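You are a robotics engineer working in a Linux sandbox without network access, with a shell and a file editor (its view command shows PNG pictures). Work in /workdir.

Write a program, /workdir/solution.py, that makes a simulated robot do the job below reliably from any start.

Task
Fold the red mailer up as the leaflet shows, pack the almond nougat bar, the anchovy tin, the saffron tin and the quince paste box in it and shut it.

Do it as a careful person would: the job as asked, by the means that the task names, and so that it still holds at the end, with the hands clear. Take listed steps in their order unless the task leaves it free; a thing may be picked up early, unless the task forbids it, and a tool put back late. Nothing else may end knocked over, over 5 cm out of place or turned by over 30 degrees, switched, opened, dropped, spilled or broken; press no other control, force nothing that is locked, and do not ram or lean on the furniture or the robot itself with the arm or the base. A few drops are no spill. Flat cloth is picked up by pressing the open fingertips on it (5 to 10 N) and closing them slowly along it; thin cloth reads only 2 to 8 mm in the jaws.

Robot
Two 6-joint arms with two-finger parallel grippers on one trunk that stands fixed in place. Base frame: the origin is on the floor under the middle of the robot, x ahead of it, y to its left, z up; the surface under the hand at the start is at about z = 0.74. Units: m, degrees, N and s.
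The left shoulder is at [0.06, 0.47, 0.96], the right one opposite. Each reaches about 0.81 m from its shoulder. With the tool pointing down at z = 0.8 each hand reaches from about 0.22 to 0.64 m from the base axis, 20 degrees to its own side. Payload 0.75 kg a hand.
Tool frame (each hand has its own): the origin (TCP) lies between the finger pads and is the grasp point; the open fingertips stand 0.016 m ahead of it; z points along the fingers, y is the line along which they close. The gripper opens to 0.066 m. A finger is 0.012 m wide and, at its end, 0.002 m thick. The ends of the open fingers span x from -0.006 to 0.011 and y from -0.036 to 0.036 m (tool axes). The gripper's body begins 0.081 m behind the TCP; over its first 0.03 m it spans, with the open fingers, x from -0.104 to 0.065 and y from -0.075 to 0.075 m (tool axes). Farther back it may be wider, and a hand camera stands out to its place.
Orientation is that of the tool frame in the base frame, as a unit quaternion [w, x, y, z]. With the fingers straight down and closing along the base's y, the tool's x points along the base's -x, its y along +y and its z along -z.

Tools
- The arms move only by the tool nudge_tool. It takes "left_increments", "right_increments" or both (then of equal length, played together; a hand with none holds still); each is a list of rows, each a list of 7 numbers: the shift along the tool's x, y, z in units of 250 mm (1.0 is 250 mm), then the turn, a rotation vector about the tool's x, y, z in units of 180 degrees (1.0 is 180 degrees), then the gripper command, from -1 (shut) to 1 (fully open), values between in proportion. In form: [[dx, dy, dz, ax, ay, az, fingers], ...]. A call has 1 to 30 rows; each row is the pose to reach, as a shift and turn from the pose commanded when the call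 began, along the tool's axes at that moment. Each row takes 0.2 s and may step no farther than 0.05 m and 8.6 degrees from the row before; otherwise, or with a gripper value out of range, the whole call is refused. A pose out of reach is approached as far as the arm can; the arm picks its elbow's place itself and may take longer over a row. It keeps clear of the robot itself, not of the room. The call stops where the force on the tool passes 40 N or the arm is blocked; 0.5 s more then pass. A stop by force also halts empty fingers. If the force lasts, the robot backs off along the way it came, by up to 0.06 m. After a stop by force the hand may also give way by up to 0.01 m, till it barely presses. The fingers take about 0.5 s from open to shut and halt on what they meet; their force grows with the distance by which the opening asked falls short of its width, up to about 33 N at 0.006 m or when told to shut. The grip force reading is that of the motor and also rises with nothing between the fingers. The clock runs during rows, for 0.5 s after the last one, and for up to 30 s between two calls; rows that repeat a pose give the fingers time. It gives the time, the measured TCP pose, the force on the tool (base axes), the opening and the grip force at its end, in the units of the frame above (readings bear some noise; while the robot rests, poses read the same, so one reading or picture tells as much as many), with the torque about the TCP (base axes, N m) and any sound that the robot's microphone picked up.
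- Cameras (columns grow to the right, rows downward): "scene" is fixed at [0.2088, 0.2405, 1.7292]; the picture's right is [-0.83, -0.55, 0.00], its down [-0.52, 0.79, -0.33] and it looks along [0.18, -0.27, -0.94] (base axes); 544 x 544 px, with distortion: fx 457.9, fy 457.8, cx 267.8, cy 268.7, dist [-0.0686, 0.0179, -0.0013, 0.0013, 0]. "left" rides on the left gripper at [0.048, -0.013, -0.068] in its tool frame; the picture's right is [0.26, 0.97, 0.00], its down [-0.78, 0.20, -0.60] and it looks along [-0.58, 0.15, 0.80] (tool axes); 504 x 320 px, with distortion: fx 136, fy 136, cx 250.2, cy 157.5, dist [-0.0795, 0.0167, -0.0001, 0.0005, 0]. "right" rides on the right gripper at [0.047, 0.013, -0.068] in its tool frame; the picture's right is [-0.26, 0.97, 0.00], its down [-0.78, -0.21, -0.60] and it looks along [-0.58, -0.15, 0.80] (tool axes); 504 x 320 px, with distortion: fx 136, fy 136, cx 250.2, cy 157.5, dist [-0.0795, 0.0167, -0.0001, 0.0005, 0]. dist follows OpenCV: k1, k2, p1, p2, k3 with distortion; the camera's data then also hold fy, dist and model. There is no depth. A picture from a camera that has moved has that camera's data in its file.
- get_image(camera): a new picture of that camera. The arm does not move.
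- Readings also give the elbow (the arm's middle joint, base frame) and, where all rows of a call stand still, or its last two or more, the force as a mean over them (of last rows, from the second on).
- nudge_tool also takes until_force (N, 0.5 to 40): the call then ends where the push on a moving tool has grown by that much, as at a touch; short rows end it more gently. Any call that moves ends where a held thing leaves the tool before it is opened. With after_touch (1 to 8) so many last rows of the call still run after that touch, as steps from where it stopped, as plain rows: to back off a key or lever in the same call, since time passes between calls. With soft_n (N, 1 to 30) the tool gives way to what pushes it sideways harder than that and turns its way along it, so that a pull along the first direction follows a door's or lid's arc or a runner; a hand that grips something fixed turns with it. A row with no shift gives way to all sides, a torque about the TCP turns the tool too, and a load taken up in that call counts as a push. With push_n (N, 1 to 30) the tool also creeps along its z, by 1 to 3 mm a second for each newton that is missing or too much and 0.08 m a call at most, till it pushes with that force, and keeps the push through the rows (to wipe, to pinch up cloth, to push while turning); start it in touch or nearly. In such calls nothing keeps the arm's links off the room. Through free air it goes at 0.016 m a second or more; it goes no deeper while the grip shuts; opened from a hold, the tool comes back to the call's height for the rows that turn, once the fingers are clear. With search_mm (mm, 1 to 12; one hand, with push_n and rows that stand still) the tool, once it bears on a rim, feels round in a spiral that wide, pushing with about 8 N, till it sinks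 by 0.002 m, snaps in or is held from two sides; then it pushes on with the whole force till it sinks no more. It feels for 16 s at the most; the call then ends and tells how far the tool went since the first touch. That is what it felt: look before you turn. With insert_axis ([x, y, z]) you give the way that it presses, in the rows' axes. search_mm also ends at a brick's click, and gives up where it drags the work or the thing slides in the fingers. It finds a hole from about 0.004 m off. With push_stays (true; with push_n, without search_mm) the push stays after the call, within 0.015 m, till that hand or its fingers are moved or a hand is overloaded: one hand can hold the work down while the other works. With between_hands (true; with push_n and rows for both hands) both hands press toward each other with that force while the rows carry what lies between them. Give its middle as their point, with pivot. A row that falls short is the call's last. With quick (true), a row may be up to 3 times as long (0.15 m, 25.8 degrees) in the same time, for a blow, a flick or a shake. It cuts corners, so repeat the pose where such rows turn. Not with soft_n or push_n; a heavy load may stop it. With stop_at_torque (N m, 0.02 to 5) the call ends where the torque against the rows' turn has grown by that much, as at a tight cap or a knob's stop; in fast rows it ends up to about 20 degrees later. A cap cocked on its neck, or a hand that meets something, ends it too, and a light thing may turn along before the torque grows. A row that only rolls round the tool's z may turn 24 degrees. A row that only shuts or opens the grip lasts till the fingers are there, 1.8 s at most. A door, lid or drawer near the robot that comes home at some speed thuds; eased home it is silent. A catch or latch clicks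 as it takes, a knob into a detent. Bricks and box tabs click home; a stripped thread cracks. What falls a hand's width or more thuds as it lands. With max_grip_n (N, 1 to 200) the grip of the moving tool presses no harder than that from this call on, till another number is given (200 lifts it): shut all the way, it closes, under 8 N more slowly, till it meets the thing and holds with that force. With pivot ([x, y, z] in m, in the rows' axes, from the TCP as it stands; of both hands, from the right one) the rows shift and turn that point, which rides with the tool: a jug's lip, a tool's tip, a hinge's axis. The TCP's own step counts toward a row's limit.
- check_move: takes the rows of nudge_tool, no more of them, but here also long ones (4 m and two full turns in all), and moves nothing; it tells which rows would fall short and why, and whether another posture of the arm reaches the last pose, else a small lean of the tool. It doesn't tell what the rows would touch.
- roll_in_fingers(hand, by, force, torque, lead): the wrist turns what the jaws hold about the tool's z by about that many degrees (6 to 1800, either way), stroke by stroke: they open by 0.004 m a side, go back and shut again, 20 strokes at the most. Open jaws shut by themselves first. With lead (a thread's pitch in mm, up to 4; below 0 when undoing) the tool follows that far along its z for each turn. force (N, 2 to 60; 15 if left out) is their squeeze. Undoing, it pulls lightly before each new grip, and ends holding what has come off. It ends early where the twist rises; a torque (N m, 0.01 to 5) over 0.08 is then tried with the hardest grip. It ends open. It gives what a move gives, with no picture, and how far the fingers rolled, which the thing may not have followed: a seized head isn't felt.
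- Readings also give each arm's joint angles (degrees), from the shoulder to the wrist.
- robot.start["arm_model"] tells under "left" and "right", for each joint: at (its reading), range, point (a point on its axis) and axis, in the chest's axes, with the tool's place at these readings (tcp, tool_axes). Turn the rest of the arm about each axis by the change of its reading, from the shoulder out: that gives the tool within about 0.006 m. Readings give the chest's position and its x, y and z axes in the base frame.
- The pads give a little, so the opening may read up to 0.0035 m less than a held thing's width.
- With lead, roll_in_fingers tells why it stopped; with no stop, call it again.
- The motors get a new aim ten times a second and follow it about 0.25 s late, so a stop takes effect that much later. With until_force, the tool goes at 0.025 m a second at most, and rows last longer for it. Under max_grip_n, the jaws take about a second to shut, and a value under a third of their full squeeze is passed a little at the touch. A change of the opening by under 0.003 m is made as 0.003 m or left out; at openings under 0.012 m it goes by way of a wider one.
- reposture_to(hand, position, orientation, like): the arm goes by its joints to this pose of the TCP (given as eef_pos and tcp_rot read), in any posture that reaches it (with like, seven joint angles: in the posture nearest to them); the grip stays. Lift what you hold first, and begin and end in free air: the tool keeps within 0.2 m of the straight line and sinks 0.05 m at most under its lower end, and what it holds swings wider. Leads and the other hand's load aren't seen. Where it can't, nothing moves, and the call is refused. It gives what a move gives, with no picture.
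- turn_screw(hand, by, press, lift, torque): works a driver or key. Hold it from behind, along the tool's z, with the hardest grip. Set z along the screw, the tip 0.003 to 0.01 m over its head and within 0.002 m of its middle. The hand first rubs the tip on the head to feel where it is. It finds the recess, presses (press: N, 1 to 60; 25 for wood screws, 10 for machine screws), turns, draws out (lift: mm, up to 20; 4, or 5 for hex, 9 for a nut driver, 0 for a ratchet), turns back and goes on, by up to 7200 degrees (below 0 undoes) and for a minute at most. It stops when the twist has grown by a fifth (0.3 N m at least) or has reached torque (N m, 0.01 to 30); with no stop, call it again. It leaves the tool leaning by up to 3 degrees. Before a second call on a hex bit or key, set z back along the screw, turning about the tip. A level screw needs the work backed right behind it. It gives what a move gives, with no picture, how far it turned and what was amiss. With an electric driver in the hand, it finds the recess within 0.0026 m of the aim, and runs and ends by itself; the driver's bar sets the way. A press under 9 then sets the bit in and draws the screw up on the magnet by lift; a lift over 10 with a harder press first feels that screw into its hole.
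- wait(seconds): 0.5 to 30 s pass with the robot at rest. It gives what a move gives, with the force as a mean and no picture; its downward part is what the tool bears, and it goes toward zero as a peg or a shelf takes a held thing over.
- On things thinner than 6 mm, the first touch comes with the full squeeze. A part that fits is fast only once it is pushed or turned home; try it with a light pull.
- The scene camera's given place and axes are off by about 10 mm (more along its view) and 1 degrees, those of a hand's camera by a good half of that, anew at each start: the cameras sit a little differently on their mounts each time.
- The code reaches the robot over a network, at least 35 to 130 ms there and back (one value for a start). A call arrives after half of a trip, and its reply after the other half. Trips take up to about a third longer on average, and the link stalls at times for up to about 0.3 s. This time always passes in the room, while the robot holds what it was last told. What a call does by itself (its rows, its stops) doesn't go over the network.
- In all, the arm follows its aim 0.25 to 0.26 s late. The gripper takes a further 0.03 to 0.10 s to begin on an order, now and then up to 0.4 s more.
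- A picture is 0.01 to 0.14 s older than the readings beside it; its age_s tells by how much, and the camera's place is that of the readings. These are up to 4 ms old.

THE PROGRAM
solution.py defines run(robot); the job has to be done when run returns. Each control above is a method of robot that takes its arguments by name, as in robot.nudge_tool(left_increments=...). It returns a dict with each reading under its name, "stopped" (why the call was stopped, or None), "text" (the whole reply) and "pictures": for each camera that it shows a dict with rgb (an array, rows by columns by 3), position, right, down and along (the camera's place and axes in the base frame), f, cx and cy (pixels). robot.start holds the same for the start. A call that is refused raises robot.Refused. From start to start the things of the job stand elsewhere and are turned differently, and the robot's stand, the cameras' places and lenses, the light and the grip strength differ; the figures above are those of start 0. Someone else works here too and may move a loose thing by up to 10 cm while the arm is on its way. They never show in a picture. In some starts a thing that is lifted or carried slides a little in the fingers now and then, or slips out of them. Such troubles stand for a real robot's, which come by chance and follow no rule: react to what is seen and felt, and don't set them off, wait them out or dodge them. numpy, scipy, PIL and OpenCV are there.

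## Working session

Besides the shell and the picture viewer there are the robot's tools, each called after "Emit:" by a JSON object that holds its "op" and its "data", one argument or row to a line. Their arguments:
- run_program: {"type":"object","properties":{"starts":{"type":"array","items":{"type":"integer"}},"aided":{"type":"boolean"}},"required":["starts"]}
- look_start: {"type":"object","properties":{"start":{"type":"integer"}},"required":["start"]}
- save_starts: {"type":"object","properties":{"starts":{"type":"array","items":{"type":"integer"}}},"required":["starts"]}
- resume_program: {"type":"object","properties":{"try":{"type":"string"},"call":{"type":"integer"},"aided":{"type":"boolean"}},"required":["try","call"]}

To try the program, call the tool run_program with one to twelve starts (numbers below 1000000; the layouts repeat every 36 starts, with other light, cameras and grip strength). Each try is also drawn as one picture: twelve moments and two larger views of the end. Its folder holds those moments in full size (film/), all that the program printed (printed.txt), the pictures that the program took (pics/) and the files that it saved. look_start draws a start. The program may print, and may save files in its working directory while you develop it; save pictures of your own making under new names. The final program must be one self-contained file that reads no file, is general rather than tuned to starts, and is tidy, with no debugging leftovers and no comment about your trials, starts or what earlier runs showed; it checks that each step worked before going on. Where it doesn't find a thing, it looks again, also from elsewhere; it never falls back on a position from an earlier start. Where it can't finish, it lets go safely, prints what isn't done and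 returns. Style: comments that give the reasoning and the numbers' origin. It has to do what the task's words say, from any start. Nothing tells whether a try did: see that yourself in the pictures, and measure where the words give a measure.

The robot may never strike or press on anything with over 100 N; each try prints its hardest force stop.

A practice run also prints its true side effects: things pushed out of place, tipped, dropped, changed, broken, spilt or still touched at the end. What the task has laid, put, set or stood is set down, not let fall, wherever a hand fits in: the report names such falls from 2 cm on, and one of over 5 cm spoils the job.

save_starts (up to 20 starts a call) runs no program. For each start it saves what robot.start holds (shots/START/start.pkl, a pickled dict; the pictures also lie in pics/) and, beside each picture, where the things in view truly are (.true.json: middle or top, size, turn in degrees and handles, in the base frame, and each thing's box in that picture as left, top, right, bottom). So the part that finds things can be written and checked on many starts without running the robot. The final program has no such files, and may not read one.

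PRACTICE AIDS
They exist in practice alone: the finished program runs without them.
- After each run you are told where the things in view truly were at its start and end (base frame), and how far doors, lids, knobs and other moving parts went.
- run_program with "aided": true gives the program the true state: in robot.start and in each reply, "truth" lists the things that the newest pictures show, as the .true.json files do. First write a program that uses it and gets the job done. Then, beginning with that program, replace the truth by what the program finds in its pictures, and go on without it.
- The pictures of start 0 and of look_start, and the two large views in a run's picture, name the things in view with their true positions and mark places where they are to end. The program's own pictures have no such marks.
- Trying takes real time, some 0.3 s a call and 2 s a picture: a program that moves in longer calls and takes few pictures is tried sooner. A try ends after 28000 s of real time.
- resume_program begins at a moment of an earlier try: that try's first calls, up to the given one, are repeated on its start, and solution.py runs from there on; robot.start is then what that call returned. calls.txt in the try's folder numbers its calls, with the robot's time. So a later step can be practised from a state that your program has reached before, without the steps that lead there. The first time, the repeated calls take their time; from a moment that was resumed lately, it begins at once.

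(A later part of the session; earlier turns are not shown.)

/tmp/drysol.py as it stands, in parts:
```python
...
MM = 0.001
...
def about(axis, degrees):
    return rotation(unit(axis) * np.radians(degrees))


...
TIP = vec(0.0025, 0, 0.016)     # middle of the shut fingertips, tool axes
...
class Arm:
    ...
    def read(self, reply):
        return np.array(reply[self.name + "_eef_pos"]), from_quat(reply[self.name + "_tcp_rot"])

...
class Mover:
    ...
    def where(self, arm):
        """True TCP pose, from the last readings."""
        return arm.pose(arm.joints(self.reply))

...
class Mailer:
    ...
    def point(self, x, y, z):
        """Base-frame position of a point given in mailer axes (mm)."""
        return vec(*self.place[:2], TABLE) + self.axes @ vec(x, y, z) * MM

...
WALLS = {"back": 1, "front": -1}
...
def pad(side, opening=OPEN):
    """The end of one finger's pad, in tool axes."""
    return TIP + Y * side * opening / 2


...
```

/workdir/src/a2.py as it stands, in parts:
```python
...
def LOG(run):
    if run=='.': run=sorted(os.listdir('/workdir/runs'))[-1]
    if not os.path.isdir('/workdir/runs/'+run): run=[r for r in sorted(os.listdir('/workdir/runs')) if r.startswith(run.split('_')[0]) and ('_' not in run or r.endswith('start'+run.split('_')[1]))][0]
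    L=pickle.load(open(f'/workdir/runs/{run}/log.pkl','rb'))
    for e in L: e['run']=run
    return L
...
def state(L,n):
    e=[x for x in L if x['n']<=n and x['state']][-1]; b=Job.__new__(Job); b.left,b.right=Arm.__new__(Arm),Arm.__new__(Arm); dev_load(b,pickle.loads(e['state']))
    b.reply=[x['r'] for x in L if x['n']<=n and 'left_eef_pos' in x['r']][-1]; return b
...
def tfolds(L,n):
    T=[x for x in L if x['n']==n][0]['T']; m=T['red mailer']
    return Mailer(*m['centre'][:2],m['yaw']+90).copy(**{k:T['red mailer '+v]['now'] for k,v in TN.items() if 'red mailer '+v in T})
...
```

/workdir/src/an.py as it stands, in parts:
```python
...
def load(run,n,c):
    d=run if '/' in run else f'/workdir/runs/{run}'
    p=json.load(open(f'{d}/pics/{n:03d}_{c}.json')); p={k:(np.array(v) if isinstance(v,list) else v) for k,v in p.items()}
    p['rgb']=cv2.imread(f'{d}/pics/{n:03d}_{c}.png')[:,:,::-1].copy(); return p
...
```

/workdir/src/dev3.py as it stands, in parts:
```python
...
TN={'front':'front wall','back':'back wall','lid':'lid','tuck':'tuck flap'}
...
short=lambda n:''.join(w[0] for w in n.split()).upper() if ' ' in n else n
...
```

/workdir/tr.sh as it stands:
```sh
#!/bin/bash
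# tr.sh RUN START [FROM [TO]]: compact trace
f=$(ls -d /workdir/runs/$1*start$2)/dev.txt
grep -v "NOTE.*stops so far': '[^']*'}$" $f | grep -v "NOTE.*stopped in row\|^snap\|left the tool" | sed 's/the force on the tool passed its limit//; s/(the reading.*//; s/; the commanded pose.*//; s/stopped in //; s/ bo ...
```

```bash
cd /workdir; cat > src/a45.py <<'E'
exec(open('/workdir/src/a2.py').read())
def calls(run,a,z,pt=TIP,arm='left'):
    L=LOG(run)
    for e in L:
        if a<=e['n']<=z and 'left_eef_pos' in e['r'] and e['kind']!='get_image':
            b=state(L,e['n']); A=getattr(b,arm); w=e['r'][arm+'_grip_width']
            p,R=b.where(A); o=b.mailer.point(0,0,0); ax=b.mailer.axes
            f=lambda q:(ax.T@(p+R@q-o)/MM).round(1)
            print(e['n'],e['kind'][:5],'w %.1f'%(w*1e3),'gf %.0f'%e['r'][arm+'_gripper_force'],'+',f(pad(1,w)),'-',f(pad(-1,w)),'z',(ax.T@R[:,2]).round(2),'F',(ax.T@np.array(e['r'][arm+'_wrist_force'])).round(),e['r'].get('heard',''),(e['r'].get('stopped') or '')[:40])
E
python3 - <<'E'
exec(open('/workdir/src/a45.py').read())
print('38'); calls('045_38',177,186)
print('49'); calls('045_49',188,195)
print('49b'); calls('045_49',269,279); calls('045_49',293,298)
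for s in (36,41,49,43,42,46,38,45):
    L=LOG(f'045_{s}'); out=[]
    for e in L:
        if e.get('step') and 60<e['n']<200:
            m=tfolds(L,e['n']); out.append(f"{e['n']}: {m.folds['back']:.1f} {m.folds['front']:.1f}")
    print(s,' | '.join(out))
E
```

```text
38
177 nudge w 66.1 gf 0 + [-15.7 200.4 141.4] - [-21.6 266.3 141.4] z [-0. -0. -1.] F [-8.  2. -1.]  
178 nudge w 66.1 gf 0 + [-15.7 190.   81.9] - [-19.4 256.   82.1] z [-0.01  0.   -1.  ] F [1. 0. 3.]  
179 nudge w 66.1 gf 0 + [-15.3  49.3  28.5] - [-15.  115.4  28.5] z [ 0.01 -0.   -1.  ] F [ 1. -2.  4.]  
180 nudge w 8.0 gf 33 + [-13.8  92.5  14.3] - [-13.8 100.5  14.3] z [-0.01  0.01 -1.  ] F [ 2.  0. 10.]  
181 nudge w 12.6 gf 0 + [-11.7  89.7  16.6] - [-11.7 102.3  16.7] z [-0.    0.01 -1.  ] F [ 1. -2. -5.]  
182 nudge w 8.8 gf 16 + [-10.5  92.    9.5] - [-10.4 100.8   9.6] z [ 0.    0.01 -1.  ] F [-1. -1.  4.]  
183 nudge w 12.6 gf 0 + [-10.5  90.    9.5] - [-10.4 102.6   9.6] z [ 0.    0.01 -1.  ] F [ 0. -0. -0.]  
184 nudge w 12.6 gf 1 + [-10.6  89.9  14.1] - [-10.5 102.5  14.2] z [ 0.    0.01 -1.  ] F [ 3. -3. -6.]  
185 nudge w 9.1 gf 4 + [-10.3  91.6  15.6] - [-10.3 100.7  15.6] z [ 0.  0. -1.] F [ 2. -1.  0.]  
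186 nudge w 9.1 gf 3 + [-10.3  91.9  10.4] - [-10.2 101.   10.5] z [-0.    0.01 -1.  ] F [-2. -0.  4.]  
49
188 nudge w 66.0 gf 0 + [-16.2 188.9 149.6] - [-27.1 254.  149.5] z [-0. -0. -1.] F [-9.  1. -1.]  
189 nudge w 66.0 gf 0 + [-17.1 179.4  90.3] - [-25.8 244.8  90.3] z [-0.  0. -1.] F [2. 0. 3.]  
190 nudge w 66.0 gf 0 + [-13.8  49.8  28.6] - [-13.6 115.8  28.4] z [ 0. -0. -1.] F [ 1. -1.  7.]  
191 nudge w 8.3 gf 25 + [-13.2  91.8  17.6] - [-13.2 100.1  17.6] z [ 0.01  0.   -1.  ] F [-6.  6. 16.]  
192 nudge w 9.4 gf 2 + [-14.   91.3  16.8] - [-14.  100.7  16.8] z [ 0.01  0.   -1.  ] F [ 5. -3. -1.]  
193 nudge w 9.4 gf 2 + [-13.7  91.4  13.6] - [-13.7 100.8  13.6] z [ 0.01  0.   -1.  ] F [-1. -0.  6.] click, click 
194 nudge w 26.2 gf 0 + [-16.2 140.2 130.9] - [-16.2 166.4 131. ] z [ 0.  0. -1.] F [ 9. -4. -3.]  
195 nudge w 66.0 gf 0 + [  3.  176.7 147.3] - [-62.7 173.3 142. ] z [ 0.1  -0.44 -0.89] F [ 9.  1. -3.]  
49b
269 nudge w 66.0 gf 0 + [ -16.7 -256.   147.5] - [ -16.3 -190.   147.5] z [-0.  0. -1.] F [ 8. -4.  0.]  
270 nudge w 66.0 gf 0 + [ -17.6 -246.5   88.3] - [ -17.6 -180.5   88.4] z [-0.  0. -1.] F [-2. -1.  3.]  
271 nudge w 66.0 gf 0 + [ -17.3 -114.8   29.2] - [-17.7 -48.8  29.5] z [-0.  0. -1.] F [-1.  2.  5.]  
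272 nudge w 8.2 gf 32 + [ -19.7 -100.3   17.6] - [-19.8 -92.1  17.5] z [-0. -0. -1.] F [-0. -2.  4.]  
273 nudge w 10.0 gf 5 + [ -19.  -102.3   18.1] - [-19.  -92.3  18. ] z [-0.   -0.01 -1.  ] F [-5.  4.  1.]  
274 nudge w 10.0 gf 4 + [ -20.1 -102.3   15.3] - [-20.1 -92.3  15.2] z [-0.01 -0.01 -1.  ] F [1. 1. 9.]  
275 nudge w 13.3 gf 0 + [ -18.1 -105.1   11.3] - [-18.1 -91.8  11.2] z [ 0.   -0.01 -1.  ] F [ 5. -3.  3.]  
276 nudge w 13.1 gf 0 + [ -17.8 -104.8   15. ] - [-17.8 -91.7  14.9] z [ 0.   -0.01 -1.  ] F [-3.  3. -6.]  
277 nudge w 9.2 gf 3 + [ -18.1 -102.4   15.8] - [-18.1 -93.2  15.7] z [ 0.   -0.01 -1.  ] F [-5.  4. -0.]  
278 nudge w 9.2 gf 3 + [ -18.8 -102.6   13.8] - [-18.8 -93.4  13.7] z [-0.   -0.01 -1.  ] F [-0.  0.  7.]  
279 nudge w 12.2 gf 0 + [ -18.1 -104.7   10.9] - [-18.1 -92.5  10.8] z [ 0.   -0.01 -1.  ] F [ 6. -3.  3.]  
293 nudge w 66.0 gf 0 + [ -14.8 -154.7  113.9] - [-14.5 -88.7 113.9] z [ 0. -0. -1.] F [ 8. -6.  1.]  
294 nudge w 66.0 gf 0 + [ -14.7 -146.    55.1] - [-14.9 -80.   55. ] z [ 0. -0. -1.] F [-3.  0.  4.]  
295 nudge w 66.0 gf 0 + [ -16.1 -117.7   26.9] - [-16.  -51.7  26.9] z [-0.  0. -1.] F [-1.  1.  3.]  
296 nudge w 8.2 gf 33 + [ -19.7 -101.5   12.5] - [-19.8 -93.3  12.4] z [ 0.   -0.01 -1.  ] F [-10.   4.  -1.] click, click 
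297 nudge w 9.2 gf 2 + [ -20.8 -102.1   13.4] - [-20.8 -92.9  13.4] z [-0. -0. -1.] F [-5.  5. -0.]  
298 nudge w 9.4 gf 3 + [ -21.2 -102.3   10.4] - [-21.2 -92.9  10.4] z [-0. -0. -1.] F [ 6. -4.  6.]  
36 79: 85.9 1.1 | 116: 81.7 85.8 | 134: 95.3 85.8 | 146: 95.3 98.1 | 170: 85.2 98.1 | 178: 84.6 84.5
41 79: 86.0 1.1 | 116: 81.8 86.0 | 134: 92.8 86.0 | 146: 92.8 96.3 | 159: 92.8 86.0 | 191: 83.5 86.1
49 79: 86.7 1.1 | 116: 82.5 86.4 | 134: 93.0 86.4 | 146: 93.0 95.8 | 159: 86.0 95.8 | 179: 86.0 95.8 | 197: 86.0 95.8
43 72: -0.0 0.0 | 79: -0.0 0.0 | 127: 85.8 1.0 | 164: 81.4 87.2 | 182: 94.7 87.2 | 194: 94.7 93.9
42 61: 0.0 -0.0 | 91: 85.6 0.8 | 111: 85.4 -0.0 | 120: 85.2 -0.0 | 144: 80.8 87.1 | 162: 92.4 87.1 | 174: 92.4 95.8 | 187: 92.4 95.8
46 79: 86.3 1.1 | 116: 82.2 86.9 | 134: 94.3 86.9 | 146: 94.3 96.5 | 159: 94.3 87.0 | 182: 94.3 86.9 | 190: 84.4 86.4
38 80: 84.7 1.0 | 117: 80.4 86.1 | 135: 91.2 86.1 | 147: 91.2 93.7 | 168: 91.2 84.4
45 79: 84.3 1.0 | 116: 80.2 85.6 | 134: 89.5 85.6 | 167: 81.9 96.6 | 180: 81.9 85.7
```

```bash
cd /workdir; cat >> src/a45.py <<'E'
def tr(run,a,z,keys):
    L=LOG(run); last=None
    for e in L:
        if a<=e['n']<=z:
            T=e['T']; row=[round(T['red mailer '+TN[k]]['now'],1) if 'red mailer '+TN[k] in T else None for k in keys]
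            m=T['red mailer']; row+=[round(m['centre'][0],3),round(m['centre'][1],3),round((m['yaw']+90+270)%360-270),m['tilt']]
            if row!=last: print(e['n'],e['kind'][:5],e['kw'].get('camera',''),' '.join(f'{short(k)} {v}' for k,v in zip(keys+['x','y','yaw','tilt'],row)))
            last=row
LS=['left outer','left rim','left inner','back','front','left back ear','left front ear']
RS=[k.replace('left','right') for k in LS]
E
python3 - <<'E'
exec(open('/workdir/src/a45.py').read())
print(38); tr('045_38',147,200,LS)
print(49); tr('045_49',179,197,LS); tr('045_49',246,302,RS)
L=LOG('045_38'); e=[x for x in L if x['n']==180][0]; print(e['r']['text'][:1500]); print(e['r'].keys())
E
```

```text
38
147 get_i scene LO 0.4 LR 0.8 LI 0.4 back 91.2 front 93.7 LBE 91.6 LFE 93.8 x 0.414 y 0.18 yaw -1 tilt 0
148 repos  LO 0.4 LR 0.8 LI 0.4 back 91.2 front 84.4 LBE 91.6 LFE 93.8 x 0.414 y 0.18 yaw -1 tilt 0
157 nudge  LO 0.4 LR 0.8 LI 0.4 back 91.2 front 84.4 LBE 91.6 LFE 93.8 x 0.413 y 0.18 yaw 0 tilt 0
158 nudge  LO 23.8 LR 12.7 LI 11.7 back 91.2 front 84.4 LBE 91.6 LFE 93.8 x 0.413 y 0.18 yaw 0 tilt 0
159 nudge  LO 6.0 LR 0.8 LI 0.9 back 91.2 front 84.4 LBE 91.6 LFE 93.7 x 0.413 y 0.18 yaw 0 tilt 0
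162 nudge  LO 6.0 LR 0.8 LI 0.9 back 91.2 front 84.4 LBE 91.5 LFE 93.7 x 0.413 y 0.18 yaw 0 tilt 0
163 nudge  LO 90.1 LR -11.2 LI -5.9 back 91.2 front 84.4 LBE 91.5 LFE 93.7 x 0.414 y 0.177 yaw -1 tilt 13
164 nudge  LO 90.3 LR -11.3 LI -6.0 back 91.2 front 84.4 LBE 91.5 LFE 93.7 x 0.414 y 0.177 yaw -1 tilt 13
165 nudge  LO 46.1 LR -5.0 LI -0.9 back 91.2 front 84.4 LBE 91.5 LFE 93.7 x 0.414 y 0.18 yaw -1 tilt 0
171 nudge  LO 94.1 LR 8.2 LI 1.3 back 91.2 front 84.4 LBE 133.4 LFE 144.1 x 0.414 y 0.18 yaw -1 tilt 5
172 nudge  LO 94.2 LR 8.2 LI 1.3 back 91.2 front 84.4 LBE 133.4 LFE 145.0 x 0.414 y 0.179 yaw -1 tilt 5
173 nudge  LO 51.1 LR 1.5 LI 1.3 back 91.2 front 84.4 LBE 133.4 LFE 145.0 x 0.414 y 0.18 yaw -1 tilt 0
178 nudge  LO 51.1 LR 1.5 LI 1.3 back 91.2 front 84.4 LBE 133.4 LFE 93.8 x 0.414 y 0.18 yaw -1 tilt 0
179 nudge  LO 89.0 LR 68.7 LI 60.4 back 91.2 front 84.4 LBE 92.8 LFE 94.3 x 0.415 y 0.18 yaw -1 tilt 0
180 nudge  LO 90.3 LR 68.7 LI 111.3 back 91.2 front 84.4 LBE 89.8 LFE 89.8 x 0.415 y 0.179 yaw -1 tilt 0
181 nudge  LO 89.8 LR 68.3 LI 109.1 back 91.2 front 84.4 LBE 89.5 LFE 89.5 x 0.415 y 0.179 yaw -1 tilt 0
182 nudge  LO 90.2 LR 69.2 LI 110.8 back 91.2 front 84.4 LBE 89.8 LFE 89.8 x 0.416 y 0.179 yaw -1 tilt 0
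183 nudge  LO 89.8 LR 68.9 LI 109.1 back 91.2 front 84.4 LBE 89.5 LFE 89.5 x 0.416 y 0.179 yaw -1 tilt 0
184 nudge  LO 89.8 LR 68.6 LI 109.5 back 91.2 front 84.4 LBE 89.5 LFE 89.5 x 0.416 y 0.179 yaw -1 tilt 1
185 nudge  LO 90.0 LR 68.2 LI 111.8 back 91.2 front 84.4 LBE 89.6 LFE 89.6 x 0.416 y 0.179 yaw -1 tilt 1
186 nudge  LO 90.0 LR 68.2 LI 111.8 back 91.2 front 84.4 LBE 89.6 LFE 89.6 x 0.416 y 0.179 yaw -1 tilt 0
187 nudge  LO 89.9 LR 67.8 LI 110.4 back 91.2 front 84.4 LBE 89.6 LFE 89.6 x 0.416 y 0.179 yaw -1 tilt 0
188 nudge  LO 89.9 LR 67.7 LI 110.5 back 91.2 front 84.4 LBE 89.6 LFE 89.6 x 0.416 y 0.179 yaw -1 tilt 1
189 nudge  LO 90.0 LR 68.0 LI 111.9 back 91.2 front 84.4 LBE 89.6 LFE 89.6 x 0.416 y 0.179 yaw -1 tilt 1
190 nudge  LO 90.0 LR 68.0 LI 111.9 back 91.2 front 84.4 LBE 89.6 LFE 89.6 x 0.415 y 0.179 yaw -1 tilt 0
191 nudge  LO 89.9 LR 67.6 LI 110.5 back 91.2 front 84.4 LBE 89.6 LFE 89.6 x 0.415 y 0.179 yaw -1 tilt 0
192 nudge  LO 89.9 LR 67.5 LI 110.5 back 91.2 front 84.4 LBE 89.6 LFE 89.6 x 0.415 y 0.179 yaw -1 tilt 1
193 nudge  LO 90.0 LR 67.5 LI 112.5 back 91.2 front 84.4 LBE 89.6 LFE 89.6 x 0.415 y 0.179 yaw -1 tilt 2
194 nudge  LO 90.0 LR 67.5 LI 112.5 back 91.2 front 84.4 LBE 89.6 LFE 89.6 x 0.415 y 0.179 yaw -1 tilt 0
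195 nudge  LO 89.9 LR 66.9 LI 111.2 back 91.2 front 84.4 LBE 89.6 LFE 89.6 x 0.415 y 0.179 yaw -1 tilt 0
196 nudge  LO 90.0 LR 66.8 LI 111.7 back 91.2 front 84.4 LBE 89.6 LFE 89.6 x 0.415 y 0.179 yaw -1 tilt 1
197 nudge  LO 52.2 LR 38.6 LI 67.1 back 91.2 front 84.4 LBE 89.6 LFE 88.8 x 0.415 y 0.179 yaw -1 tilt 0
49
179 get_i scene LO 46.5 LR -5.3 LI -1.2 back 86.0 front 95.8 LBE 91.7 LFE 92.5 x 0.418 y 0.221 yaw -1 tilt 0
180 nudge  LO 46.5 LR -5.2 LI -1.2 back 86.0 front 95.8 LBE 91.7 LFE 92.5 x 0.418 y 0.221 yaw -1 tilt 0
182 nudge  LO 91.0 LR 36.4 LI 10.6 back 86.0 front 95.8 LBE 101.5 LFE 102.2 x 0.418 y 0.217 yaw -1 tilt 14
184 nudge  LO 50.3 LR 17.1 LI 1.5 back 86.0 front 95.8 LBE 101.5 LFE 102.2 x 0.418 y 0.221 yaw -1 tilt 0
188 nudge  LO 50.3 LR 17.1 LI 1.4 back 86.0 front 95.8 LBE 101.5 LFE 102.2 x 0.418 y 0.221 yaw -1 tilt 0
189 nudge  LO 50.3 LR 17.1 LI 1.4 back 86.0 front 95.8 LBE 101.5 LFE 92.7 x 0.418 y 0.221 yaw -1 tilt 0
190 nudge  LO 90.6 LR 95.6 LI 32.2 back 86.0 front 95.8 LBE 94.1 LFE 94.5 x 0.418 y 0.221 yaw -1 tilt 0
191 nudge  LO 90.1 LR 71.6 LI 108.6 back 86.0 front 95.8 LBE 89.6 LFE 89.6 x 0.418 y 0.22 yaw -1 tilt 0
192 nudge  LO 89.7 LR 76.9 LI 103.3 back 86.0 front 95.8 LBE 89.5 LFE 89.5 x 0.418 y 0.22 yaw -1 tilt 0
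193 nudge  LO 89.7 LR 80.2 LI 100.2 back 86.0 front 95.8 LBE 89.5 LFE 89.5 x 0.418 y 0.22 yaw -1 tilt 0
194 nudge  LO 89.6 LR 80.1 LI 99.1 back 86.0 front 95.8 LBE 89.5 LFE 89.5 x 0.418 y 0.22 yaw -1 tilt 0
246 get_i scene RO 0.0 RR -0.2 RI 0.1 back 91.2 front 89.1 RBE 93.3 RFE 93.6 x 0.413 y 0.117 yaw -181 tilt 0
257 nudge  RO -0.0 RR 39.3 RI 17.2 back 91.2 front 89.1 RBE 93.3 RFE 93.6 x 0.411 y 0.117 yaw -180 tilt 0
258 nudge  RO -0.0 RR 41.4 RI 17.2 back 91.2 front 89.1 RBE 93.3 RFE 93.6 x 0.411 y 0.117 yaw -180 tilt 0
259 nudge  RO 0.5 RR 15.6 RI 3.0 back 91.2 front 89.1 RBE 93.3 RFE 93.6 x 0.411 y 0.117 yaw -180 tilt 0
263 nudge  RO 0.5 RR 32.0 RI 9.5 back 91.2 front 89.1 RBE 93.3 RFE 93.6 x 0.411 y 0.117 yaw -180 tilt 0
264 nudge  RO 0.5 RR 32.1 RI 9.5 back 91.2 front 89.1 RBE 93.3 RFE 93.6 x 0.411 y 0.117 yaw -180 tilt 0
265 nudge  RO 0.5 RR 17.9 RI 5.4 back 91.2 front 89.1 RBE 93.3 RFE 93.6 x 0.411 y 0.117 yaw -180 tilt 0
267 get_i left RO 0.5 RR 17.9 RI 5.4 back 91.1 front 89.1 RBE 93.3 RFE 93.6 x 0.411 y 0.117 yaw -180 tilt 0
270 nudge  RO 47.3 RR 17.9 RI 5.4 back 91.1 front 89.1 RBE 93.3 RFE 93.6 x 0.411 y 0.117 yaw -180 tilt 0
271 nudge  RO 90.5 RR 99.2 RI 27.0 back 91.1 front 89.1 RBE 93.3 RFE 93.6 x 0.411 y 0.117 yaw -180 tilt 0
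272 nudge  RO 90.1 RR 69.5 RI 110.6 back 91.1 front 89.1 RBE 89.7 RFE 89.7 x 0.412 y 0.116 yaw -181 tilt 0
273 nudge  RO 89.9 RR 69.3 RI 109.4 back 91.1 front 89.1 RBE 89.6 RFE 89.6 x 0.412 y 0.118 yaw -181 tilt 0
274 nudge  RO 89.9 RR 69.3 RI 109.5 back 91.1 front 89.1 RBE 89.6 RFE 89.6 x 0.412 y 0.118 yaw -181 tilt 0
276 nudge  RO 89.9 RR 69.3 RI 109.4 back 91.1 front 89.1 RBE 89.6 RFE 89.6 x 0.412 y 0.118 yaw -181 tilt 0
277 nudge  RO 90.0 RR 70.6 RI 109.5 back 91.1 front 89.1 RBE 89.6 RFE 89.6 x 0.412 y 0.118 yaw -181 tilt 0
278 nudge  RO 89.8 RR 76.9 RI 103.4 back 91.1 front 89.1 RBE 89.6 RFE 89.6 x 0.412 y 0.118 yaw -181 tilt 0
279 nudge  RO 89.7 RR 77.4 RI 101.8 back 91.1 front 89.1 RBE 89.5 RFE 89.5 x 0.412 y 0.118 yaw -181 tilt 0
280 nudge  RO 89.7 RR 77.4 RI 101.7 back 91.1 front 89.1 RBE 89.5 RFE 89.5 x 0.412 y 0.118 yaw -181 tilt 0
281 nudge  RO 89.7 RR 78.0 RI 102.3 back 91.1 front 89.1 RBE 89.6 RFE 89.5 x 0.412 y 0.118 yaw -181 tilt 0
282 nudge  RO 89.7 RR 78.4 RI 101.9 back 91.1 front 89.1 RBE 89.6 RFE 89.5 x 0.412 y 0.118 yaw -181 tilt 0
283 nudge  RO 89.7 RR 78.7 RI 100.6 back 91.1 front 89.1 RBE 89.5 RFE 89.5 x 0.412 y 0.118 yaw -181 tilt 0
284 nudge  RO 89.6 RR 78.7 RI 100.5 back 91.1 front 89.1 RBE 89.5 RFE 89.5 x 0.412 y 0.118 yaw -181 tilt 0
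285 nudge  RO 89.7 RR 79.2 RI 101.1 back 91.1 front 89.1 RBE 89.5 RFE 89.5 x 0.411 y 0.118 yaw -181 tilt 0
286 nudge  RO 89.7 RR 79.7 RI 100.7 back 91.1 front 89.1 RBE 89.5 RFE 89.5 x 0.411 y 0.118 yaw -181 tilt 0
287 nudge  RO 89.6 RR 79.7 RI 99.5 back 91.1 front 89.1 RBE 89.5 RFE 89.5 x 0.411 y 0.118 yaw -181 tilt 0
288 nudge  RO 89.6 RR 79.4 RI 99.8 back 91.1 front 89.1 RBE 89.5 RFE 89.5 x 0.411 y 0.118 yaw -181 tilt 0
296 nudge  RO 90.0 RR 80.0 RI 100.4 back 91.1 front 89.3 RBE 89.6 RFE 89.5 x 0.412 y 0.118 yaw -181 tilt 0
297 nudge  RO 89.7 RR 79.9 RI 100.5 back 91.1 front 89.3 RBE 89.5 RFE 89.5 x 0.412 y 0.118 yaw -181 tilt 0
298 nudge  RO 89.7 RR 79.9 RI 100.5 back 91.1 front 89.4 RBE 89.5 RFE 89.5 x 0.412 y 0.118 yaw -181 tilt 0
299 nudge  RO 89.6 RR 79.7 RI 99.5 back 91.1 front 89.4 RBE 89.5 RFE 89.5 x 0.412 y 0.118 yaw -181 tilt 0
300 nudge  RO 89.6 RR 79.7 RI 99.5 back 90.7 front 89.4 RBE 89.5 RFE 89.5 x 0.412 y 0.118 yaw -181 tilt 0
time: 429.8
left_eef_pos: [0.4003, 0.2781, 0.7701]
left_tcp_rot: [-0.013, 0.999, -0.02, -0.022]
left_wrist_force: [1.8, 0.2, 10.1]
left_mean force: [2.14, 1.04, 9.88]
left_wrist_torque: [0.26, 0.2, 0.02]
left_grip_width: 0.008
left_gripper_force: 33.4
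left_joint angles: [29.5, 29.4, 0.0, 108.4, -0.2, 45.0, -152.7]
left_elbow: [0.2331, 0.3719, 1.1921]
right_eef_pos: [0.4123, -0.002, 0.7587]
right_tcp_rot: [0.028, -0.695, 0.718, 0.012]
right_wrist_force: [0.3, -0.4, 18.8]
right_mean force: [0.48, -0.15, 19.53]
right_wrist_torque: [-0.14, -0.51, -0.1]
right_grip_width: 0.0661
right_gripper_force: 0.0
right_joint angles: [52.7, 60.5, 0.0, 48.6, 1.0, 67.5, -35.7]
right_elbow: [0.236, -0.2389, 1.056]
left joints allow a turn about the tool's z of: [20.0, -320.0]
chest position: [-0.0006, 0.0002, 0.9601]
chest axes: [[1.0, 0.0, 0.0005], [0.0, 1.0, 0.0], [-0.0005, 0.0, 1.0]]
dict_keys(['stopped', 'text', 'time', 'left_eef_pos', 'left_tcp_rot', 'left_wrist_force', 'left_mean force', 'left_wrist_torque', 'left_grip_width', 'left_gripper_force', 'left_joint angles', 'left_elbow', 'right_eef_pos', 'right_tcp_rot', 'right_wrist_force', 'right_mean force', 'right_wrist_torque', 'right_grip_width', 'right_gripper_force', 'right_joint angles', 'right_elbow', "left joints allow a turn about the tool's z of", 'chest position', 'chest axes'])
```

```bash
cd /workdir; python3 - <<'E'
exec(open('/workdir/src/a45.py').read())
print(36); tr('045_36',238,247,LS); tr('045_36',260,272,LS)
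print(45); tr('045_45',188,198,LS); tr('045_45',211,218,LS)
L=LOG('045_36')
for k in ('red mailer left back ear','red mailer left wall top','red mailer back wall'): print(L[245]['T'][k])
E
for s in 41 45; do echo == $s; ./tr.sh 045 $s 140 330 | grep -v "hold_down\|peel"; done
```

```text
36
238 nudge  LO 49.0 LR 1.7 LI 3.1 back 79.6 front 83.7 LBE 94.2 LFE 89.2 x 0.415 y 0.17 yaw -4 tilt 0
242 nudge  LO 92.0 LR 59.9 LI 55.2 back 79.6 front 83.7 LBE 100.2 LFE 106.6 x 0.415 y 0.17 yaw -4 tilt 0
243 nudge  LO 90.2 LR 61.2 LI 116.7 back 79.6 front 83.7 LBE 90.2 LFE 89.7 x 0.415 y 0.17 yaw -4 tilt 0
244 nudge  LO 90.4 LR 57.6 LI 120.3 back 79.6 front 83.7 LBE 89.9 LFE 89.9 x 0.418 y 0.17 yaw -5 tilt 2
245 nudge  LO 90.4 LR 58.9 LI 119.7 back 79.6 front 83.7 LBE 90.0 LFE 90.0 x 0.417 y 0.17 yaw -5 tilt 1
246 nudge  LO 90.1 LR 53.7 LI 118.5 back 79.6 front 83.7 LBE 89.7 LFE 89.7 x 0.417 y 0.17 yaw -5 tilt 0
247 nudge  LO 90.2 LR 53.8 LI 118.9 back 79.6 front 83.7 LBE 89.7 LFE 89.8 x 0.417 y 0.17 yaw -5 tilt 2
260 nudge  LO 89.9 LR 57.1 LI 115.8 back 79.6 front 83.7 LBE 89.6 LFE 89.6 x 0.418 y 0.17 yaw -5 tilt 0
261 nudge  LO 90.0 LR 56.0 LI 117.0 back 79.6 front 83.7 LBE 89.6 LFE 89.6 x 0.418 y 0.17 yaw -5 tilt 1
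262 nudge  LO 51.4 LR 31.9 LI 71.3 back 79.6 front 83.7 LBE 89.6 LFE 88.3 x 0.418 y 0.17 yaw -5 tilt 0
266 nudge  LO 51.4 LR 31.8 LI 71.3 back 79.6 front 83.7 LBE 89.6 LFE 88.3 x 0.418 y 0.17 yaw -5 tilt 0
267 nudge  LO 51.4 LR 31.8 LI 71.3 back 79.6 front 83.7 LBE 87.4 LFE 88.3 x 0.418 y 0.17 yaw -5 tilt 0
268 nudge  LO 34.9 LR 65.3 LI 56.7 back 79.6 front 83.7 LBE 77.8 LFE 88.3 x 0.42 y 0.169 yaw -6 tilt 2
269 nudge  LO 20.5 LR 51.8 LI 115.5 back 79.6 front 83.7 LBE 94.3 LFE 90.9 x 0.42 y 0.169 yaw -6 tilt 0
270 nudge  LO 18.2 LR 43.9 LI 100.4 back 79.6 front 83.7 LBE 94.3 LFE 91.7 x 0.42 y 0.169 yaw -6 tilt 0
271 nudge  LO 16.9 LR 40.9 LI 96.3 back 79.6 front 83.7 LBE 94.3 LFE 92.5 x 0.42 y 0.169 yaw -6 tilt 0
272 nudge  LO 10.6 LR 40.5 LI 96.8 back 79.6 front 83.7 LBE 94.3 LFE 92.5 x 0.42 y 0.169 yaw -6 tilt 0
45
188 nudge  LO 5.8 LR 0.7 LI 0.9 back 81.9 front 85.6 LBE 91.3 LFE 92.2 x 0.41 y 0.171 yaw -4 tilt 0
189 nudge  LO 6.0 LR 0.7 LI 0.9 back 81.9 front 85.6 LBE 91.3 LFE 92.2 x 0.41 y 0.171 yaw -4 tilt 0
190 nudge  LO 23.1 LR 9.4 LI 8.6 back 81.9 front 85.6 LBE 91.3 LFE 92.2 x 0.41 y 0.171 yaw -4 tilt 2
191 nudge  LO 6.8 LR 0.8 LI 0.9 back 81.9 front 85.6 LBE 91.3 LFE 92.1 x 0.41 y 0.171 yaw -4 tilt 0
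195 nudge  LO 86.1 LR -8.8 LI -6.4 back 81.9 front 85.6 LBE 91.3 LFE 92.1 x 0.41 y 0.168 yaw -4 tilt 13
196 nudge  LO 89.5 LR -8.2 LI -5.7 back 81.9 front 85.6 LBE 91.3 LFE 92.1 x 0.41 y 0.169 yaw -4 tilt 12
197 nudge  LO 45.1 LR -2.0 LI -0.9 back 81.9 front 85.6 LBE 91.3 LFE 92.1 x 0.41 y 0.171 yaw -4 tilt 0
211 nudge  LO 90.1 LR 63.7 LI 114.3 back 81.9 front 85.6 LBE 89.6 LFE 89.6 x 0.421 y 0.166 yaw -7 tilt 0
212 nudge  LO 90.0 LR 63.0 LI 113.8 back 81.9 front 85.6 LBE 89.6 LFE 89.6 x 0.421 y 0.166 yaw -7 tilt 1
213 nudge  LO 90.1 LR 62.5 LI 114.9 back 81.9 front 85.6 LBE 89.6 LFE 89.6 x 0.421 y 0.166 yaw -7 tilt 1
214 nudge  LO 90.3 LR 63.0 LI 116.7 back 81.9 front 85.6 LBE 89.8 LFE 89.8 x 0.421 y 0.166 yaw -7 tilt 0
215 nudge  LO 90.0 LR 62.5 LI 114.2 back 81.9 front 85.6 LBE 89.6 LFE 89.6 x 0.421 y 0.166 yaw -7 tilt 0
216 nudge  LO 90.1 LR 62.5 LI 115.1 back 81.9 front 85.6 LBE 89.7 LFE 89.7 x 0.421 y 0.166 yaw -7 tilt 1
217 nudge  LO 90.3 LR 63.0 LI 116.7 back 81.9 front 85.6 LBE 89.8 LFE 89.8 x 0.421 y 0.166 yaw -7 tilt 1
218 nudge  LO 90.3 LR 63.0 LI 116.7 back 81.9 front 85.6 LBE 89.8 LFE 89.8 x 0.422 y 0.166 yaw -7 tilt 0
{'name': 'red mailer left back ear', 'centre': [0.462, 0.261, 0.778], 'handles': [[0.441, 0.263, 0.777]], 'moves': 'turns', 'axis': [0.14, -0.03, 0.99], 'pivot': [0.488, 0.259, 0.776], 'now': 90.0, 'shut_open': [90.0, 0.0]}
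{'name': 'red mailer left wall top', 'centre': [0.425, 0.263, 0.807], 'moves': 'turns', 'axis': [1.0, -0.08, 0.0], 'pivot': [0.425, 0.266, 0.805], 'now': 58.9, 'shut_open': [90.0, 0.0]}
{'name': 'red mailer back wall', 'centre': [0.479, 0.166, 0.77], 'moves': 'turns', 'axis': [-0.07, -1.0, 0.0], 'pivot': [0.474, 0.166, 0.741], 'now': 79.6, 'shut_open': [90.0, 0.0]}
== 41
  #146 survey 0.423 0.180 2 err -1 -3 -0 ag 0.78 
#146 lock_side left t=360
 >146 lift_flap left 
  #159 lift_flap 0.422 0.180 2 err 2 -2 0 ag 0.75 LO 5/4, LR 2/2
#159 lock_side left t=384
 >159 drag [0.412, 0.17, -4.0] 
  #165 drag 0.422 0.179 2 err 3 -4 -0 ag 0.46 back 85/86, LBE 91/89
  #173 survey 0.411 0.173 -3 err 1 -3 -1 ag 0.78 back 84/83
 >179 lift_flap left 
  #191 lift_flap 0.411 0.172 -3 err 2 -2 -1 ag 0.71 
#191 lock_side left t=443
 >191 lift_flap left 
  #203 lift_flap 0.411 0.172 -3 err 2 -1 -1 ag 0.72 LO 8/4
 >203 raise_flap left 
  #211 survey 0.412 0.172 -3 err 2 -5 -1 ag 0.73 LR -1/10
 >211 roll_flap left 
  STOP 214 row 13 (left hand):  at 41 N 
  FAILED 214 Failed('row 13 (left hand):  at 41 N 
#214 recover t=495
  #222 survey 0.422 0.164 -6 err 1 -4 -0 ag 0.84 LO 47/46, LR 1/5, LI 2/1
#222 lock_side left t=510
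 >228 roll_flap left 
  #252 survey 0.422 0.164 -6 err 2 -5 -1 ag 0.70 LR -1/3, LI 10/11
#252 lock_side left t=572
 >252 roll_flap left 
  #276 survey 0.422 0.164 -6 err 1 -5 -0 ag 0.66 
#276 finish t=628
RESULT ['locking the left side'] t 648.7
real 2458 cpu 62
== 45
  #141 drag 0.416 0.180 3 err 5 -3 -0 ag 0.92 back 84/84, LBE 91/90
  #149 survey 0.409 0.172 -4 err 4 -2 0 ag 0.88 back 82/82
  #167 survey 0.410 0.172 -4 err 5 -1 0 ag 0.86 LFE 92/89
#167 lock_side left t=381
 >167 lift_flap left 
  #180 lift_flap 0.410 0.171 -4 err 5 -1 0 ag 0.71 LO 6/5
#180 lock_side left t=404
 >180 lift_flap left 
  #192 lift_flap 0.410 0.171 -4 err 5 1 1 ag 0.68 
 >192 raise_flap left 
  #200 survey 0.410 0.171 -4 err 4 -2 0 ag 0.80 LR -2/12
 >200 roll_flap left 
  #224 survey 0.422 0.167 -7 err 4 -4 0 ag 0.68 LFE 90/93, LR 37/43, LI 70/59
#224 lock_side left t=496
 >233 roll_flap left 
  #257 survey 0.425 0.164 -8 err 6 -4 0 ag 0.64 LFE 92/93, LR 40/49, LI 70/63
#257 lock_side left t=561
 >257 drag [0.412, 0.17, -4.0] 
  #263 drag 0.424 0.163 -8 err 4 -4 -0 ag 0.86 front 84/83, LI 70/63
  #271 survey 0.410 0.171 -5 err 4 -3 1 ag 0.84 front 86/88, back 80/80, LO 35/34, LR 39/45, LI 70/61
 >277 raise_flap left 
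  #285 survey 0.410 0.171 -5 err 4 -3 1 ag 0.72 LI 70/14
#285 lock_side left t=621
 >285 raise_flap left 
  #293 survey 0.410 0.171 -5 err 3 -3 1 ag 0.73 LI 70/15
#293 lock_side left t=646
 >293 raise_flap left 
  #301 survey 0.410 0.171 -5 err 3 -3 1 ag 0.72 LI 70/18
#301 finish t=669
RESULT ['locking the left side'] t 688.5
real 2715 cpu 71
```

```bash
cd /workdir; cat >> src/a45.py <<'E'
def walls(T):
    m=T['red mailer']; ax=about(Z,m['yaw']+90); out=[]
    for w,k in WALLS.items():
        vals=[]
        for sd in('left','right'):
            a=ax.T@np.array(T[f'red mailer {sd} {w} ear']['axis']); a*=np.sign(a[2]) or 1
            vals.append(round(np.degrees(np.arctan2(a[2],a[0]*k))))
        out.append(vals)
    return out
E
python3 - <<'E'
exec(open('/workdir/src/a45.py').read())
K=['back','front','lid','left back ear','right back ear','left front ear','right front ear']
tr('045_38',55,147,K)
for s in (36,41,49,43,42,46,38,45):
    L=LOG(f'045_{s}')
    print(s,[ (w,max(e['T']['red mailer '+TN[w]]['now'] for e in L)) for w in('back','front','left back ear','left front ear')])
E
```

```text
55 nudge  back 0.0 front -0.0 lid 0.0 LBE 0.0 RBE -0.0 LFE -0.0 RFE -0.0 x 0.304 y 0.176 yaw -8 tilt 0
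59 nudge  back 0.0 front -0.0 lid 0.0 LBE 59.1 RBE 0.0 LFE -0.0 RFE -0.0 x 0.302 y 0.175 yaw -8 tilt 0
60 nudge  back 0.0 front -0.0 lid 0.0 LBE 61.9 RBE 0.0 LFE -0.0 RFE -0.0 x 0.302 y 0.175 yaw -8 tilt 0
61 nudge  back 0.0 front -0.0 lid 0.0 LBE 28.3 RBE 0.0 LFE -0.0 RFE -0.0 x 0.302 y 0.175 yaw -8 tilt 0
67 nudge  back 0.0 front -0.0 lid 0.0 LBE 49.4 RBE 0.0 LFE -0.0 RFE 0.0 x 0.302 y 0.175 yaw -8 tilt 0
68 nudge  back -0.4 front -0.0 lid 0.0 LBE 50.3 RBE 0.9 LFE -0.0 RFE 0.8 x 0.302 y 0.175 yaw -8 tilt 2
69 nudge  back -0.4 front -0.0 lid 0.0 LBE 50.5 RBE 0.9 LFE -0.0 RFE 0.8 x 0.304 y 0.179 yaw -7 tilt 1
70 nudge  back -0.4 front -0.0 lid 0.2 LBE 50.5 RBE 0.9 LFE -0.0 RFE 0.8 x 0.304 y 0.179 yaw -7 tilt 1
71 nudge  back -0.4 front -0.0 lid 0.2 LBE 50.6 RBE 0.9 LFE -0.0 RFE 0.8 x 0.303 y 0.179 yaw -7 tilt 1
72 nudge  back 118.0 front 1.3 lid 0.2 LBE 4.1 RBE 0.9 LFE 0.0 RFE 0.8 x 0.408 y 0.186 yaw -24 tilt 1
73 nudge  back 141.5 front 2.9 lid 0.2 LBE -26.2 RBE 0.9 LFE 0.0 RFE 0.8 x 0.412 y 0.181 yaw -22 tilt 3
74 wait  back 143.8 front 3.3 lid 0.2 LBE -26.3 RBE 0.9 LFE 0.0 RFE 0.8 x 0.407 y 0.18 yaw -24 tilt 3
75 nudge  back 90.7 front 1.3 lid 0.2 LBE 3.6 RBE 0.9 LFE 1.5 RFE 0.8 x 0.418 y 0.172 yaw -16 tilt 7
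76 nudge  back 84.7 front 1.3 lid 0.2 LBE 3.8 RBE 0.9 LFE 1.3 RFE 0.8 x 0.417 y 0.173 yaw -15 tilt 0
77 nudge  back 84.7 front 1.0 lid 0.2 LBE 3.8 RBE 0.9 LFE 1.3 RFE 0.8 x 0.417 y 0.173 yaw -15 tilt 0
81 nudge  back 84.7 front 1.0 lid 0.2 LBE 3.8 RBE -6.8 LFE 1.3 RFE 0.6 x 0.417 y 0.173 yaw -15 tilt 0
86 nudge  back 84.7 front 1.0 lid 0.2 LBE 3.8 RBE -6.8 LFE 1.3 RFE 0.6 x 0.418 y 0.173 yaw -15 tilt 0
96 nudge  back 84.7 front 1.0 lid 0.2 LBE 3.8 RBE -6.8 LFE 1.3 RFE 0.6 x 0.417 y 0.173 yaw -15 tilt 0
97 nudge  back 84.7 front 0.6 lid 0.2 LBE 3.8 RBE -6.8 LFE 60.4 RFE 1.0 x 0.414 y 0.173 yaw -14 tilt 1
98 nudge  back 84.7 front 0.6 lid 0.2 LBE 3.8 RBE -6.8 LFE 27.1 RFE 1.0 x 0.414 y 0.173 yaw -14 tilt 0
100 nudge  back 84.4 front 0.6 lid 0.2 LBE 3.8 RBE -6.8 LFE 27.1 RFE 1.0 x 0.414 y 0.173 yaw -14 tilt 0
104 nudge  back 84.4 front 0.6 lid 0.2 LBE 3.8 RBE -6.8 LFE 45.4 RFE 1.0 x 0.414 y 0.173 yaw -14 tilt 0
105 nudge  back 84.4 front -0.3 lid 0.2 LBE 3.8 RBE -6.8 LFE 48.9 RFE 1.5 x 0.414 y 0.173 yaw -14 tilt 2
106 nudge  back 84.4 front -0.4 lid 0.2 LBE 3.8 RBE -6.8 LFE 49.7 RFE 1.4 x 0.416 y 0.176 yaw -14 tilt 2
107 nudge  back 84.4 front -0.4 lid 0.2 LBE 3.8 RBE -6.8 LFE 49.8 RFE 1.4 x 0.417 y 0.176 yaw -14 tilt 2
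108 nudge  back 84.1 front -0.4 lid 0.2 LBE 3.8 RBE -6.8 LFE 49.9 RFE 1.4 x 0.417 y 0.177 yaw -14 tilt 2
109 nudge  back 81.1 front 117.4 lid 0.2 LBE 3.7 RBE -6.8 LFE -4.5 RFE 1.4 x 0.404 y 0.179 yaw -6 tilt 2
110 nudge  back 81.1 front 142.0 lid 0.2 LBE 3.7 RBE -6.8 LFE -28.3 RFE 1.4 x 0.408 y 0.177 yaw -4 tilt 4
111 wait  back 81.0 front 144.1 lid 0.2 LBE 3.7 RBE -6.8 LFE -28.6 RFE 1.4 x 0.411 y 0.176 yaw -2 tilt 5
112 nudge  back 80.7 front 89.7 lid 0.2 LBE 3.7 RBE -6.8 LFE 9.1 RFE -6.8 x 0.411 y 0.18 yaw 0 tilt 3
113 nudge  back 80.4 front 86.1 lid 0.2 LBE 3.7 RBE -6.8 LFE 3.7 RFE -6.8 x 0.413 y 0.181 yaw 0 tilt 0
123 nudge  back 80.4 front 86.1 lid 0.2 LBE 3.7 RBE -6.8 LFE 3.7 RFE -6.8 x 0.412 y 0.18 yaw 0 tilt 0
127 nudge  back 81.6 front 86.1 lid 0.2 LBE 102.7 RBE -6.8 LFE 3.7 RFE -6.8 x 0.412 y 0.18 yaw 0 tilt 0
128 nudge  back 91.2 front 86.1 lid 0.2 LBE 161.6 RBE -6.8 LFE 3.7 RFE -6.8 x 0.41 y 0.18 yaw 1 tilt 0
129 wait  back 91.2 front 86.1 lid 0.2 LBE 161.4 RBE -6.8 LFE 3.7 RFE -6.8 x 0.41 y 0.18 yaw 1 tilt 0
130 nudge  back 91.2 front 86.1 lid 0.2 LBE 102.5 RBE -6.8 LFE 3.6 RFE -6.8 x 0.409 y 0.18 yaw 1 tilt 0
131 nudge  back 91.2 front 86.1 lid 0.2 LBE 91.6 RBE -6.8 LFE 3.6 RFE -6.8 x 0.409 y 0.18 yaw 1 tilt 0
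139 nudge  back 91.2 front 83.8 lid 0.2 LBE 91.6 RBE -6.8 LFE 100.7 RFE -6.8 x 0.409 y 0.18 yaw 1 tilt 0
140 nudge  back 91.2 front 98.4 lid 0.2 LBE 91.6 RBE -6.8 LFE 170.3 RFE -6.8 x 0.412 y 0.18 yaw 0 tilt 0
141 wait  back 91.2 front 93.7 lid 0.2 LBE 91.6 RBE -6.8 LFE 162.3 RFE -6.8 x 0.414 y 0.18 yaw -1 tilt 0
142 nudge  back 91.2 front 93.7 lid 0.2 LBE 91.6 RBE -6.8 LFE 101.8 RFE -6.8 x 0.414 y 0.18 yaw -1 tilt 0
143 nudge  back 91.2 front 93.7 lid 0.2 LBE 91.6 RBE -6.8 LFE 93.8 RFE -6.8 x 0.414 y 0.18 yaw -1 tilt 0Traceback (most recent call last):
  File "<stdin>", line 6, in <module>
  File "<stdin>", line 6, in <genexpr>
KeyError: 'red mailer left back ear'
```

```bash
cd /workdir; python3 - <<'E'
import pickle,os
for r in sorted(os.listdir('runs')):
    try: L=pickle.load(open(f'runs/{r}/log.pkl','rb'))
    except Exception as e: continue
    out=[]
    for w in('back wall','front wall'):
        v=[]
        for e in L:
            T=e.get('T') or {t['name']:t for t in (e.get('r',{}).get('truth') or [])}
            t=T.get('red mailer '+w)
            if t and (not v or v[-1][0]!=t['now']): v.append((t['now'],e['r'].get('time',0)))
        if v and max(v)[0]>125:
            i=v.index(max(v)); out.append(w[:5]+' '+' '.join(f'{a:.0f}@{t:.0f}' for a,t in v[max(0,i-2):i+4]))
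    if out: print(r,' | '.join(out))
E
```

```text
021_start0 back  0@83 89@142 146@147 146@0 146@0 96@152
023_start0 back  -0@0 119@123 147@126
023_start13 back  147@130 147@0 148@0 108@133 76@136 69@150 | front 0@205 117@211 147@214
023_start5 back  147@130 147@0 148@0 110@134 77@137 77@149 | front -1@207 116@213 147@216
024_start5 back  147@131 143@132 143@145 87@149
025_start5 back  78@151 146@155 148@186 147@216 91@220 87@222
026_start0 back  119@123 143@126 148@151 92@154 88@157 84@179
026_start13 back  118@127 142@129 147@155 90@158 87@160 83@183
027_start0 back  119@123 142@125 147@150 92@153 87@156 87@196 | front 116@219 142@221 145@246 88@249 87@251 86@316
027_start13 back  118@126 142@128 147@154 90@157 87@159 87@197 | front 117@221 142@223 146@249 90@252 87@254 87@316
045_start36 back  119@142 142@144 145@169 91@172 86@174 86@219 | front 116@242 142@244 144@270 89@272 86@275 84@329
045_start38 back  118@145 142@147 144@172 91@175 85@177 84@222 | front 117@244 142@246 144@272 90@275 86@277 84@332
045_start41 back  117@150 141@152 145@178 92@180 86@183 86@228 | front 117@251 141@253 144@278 90@281 86@284 84@342
045_start42 back  118@164 142@166 145@191 92@194 86@197 85@242 | front 117@297 142@299 146@324 89@327 87@329 85@385
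045_start43 back  118@235 142@237 145@263 91@266 86@268 86@313 | front 117@336 142@337 146@363 90@366 87@368 85@423
045_start45 back  118@142 141@144 143@169 92@172 84@174 84@219 | front 117@242 142@244 143@270 90@272 86@274 85@326
045_start46 back  118@144 142@146 146@172 92@175 86@177 86@222 | front 116@246 142@248 145@273 89@276 87@278 96@336
045_start49 back  119@146 142@147 146@173 92@176 87@178 86@223 | front 117@247 142@249 145@274 90@277 86@279 84@334
```

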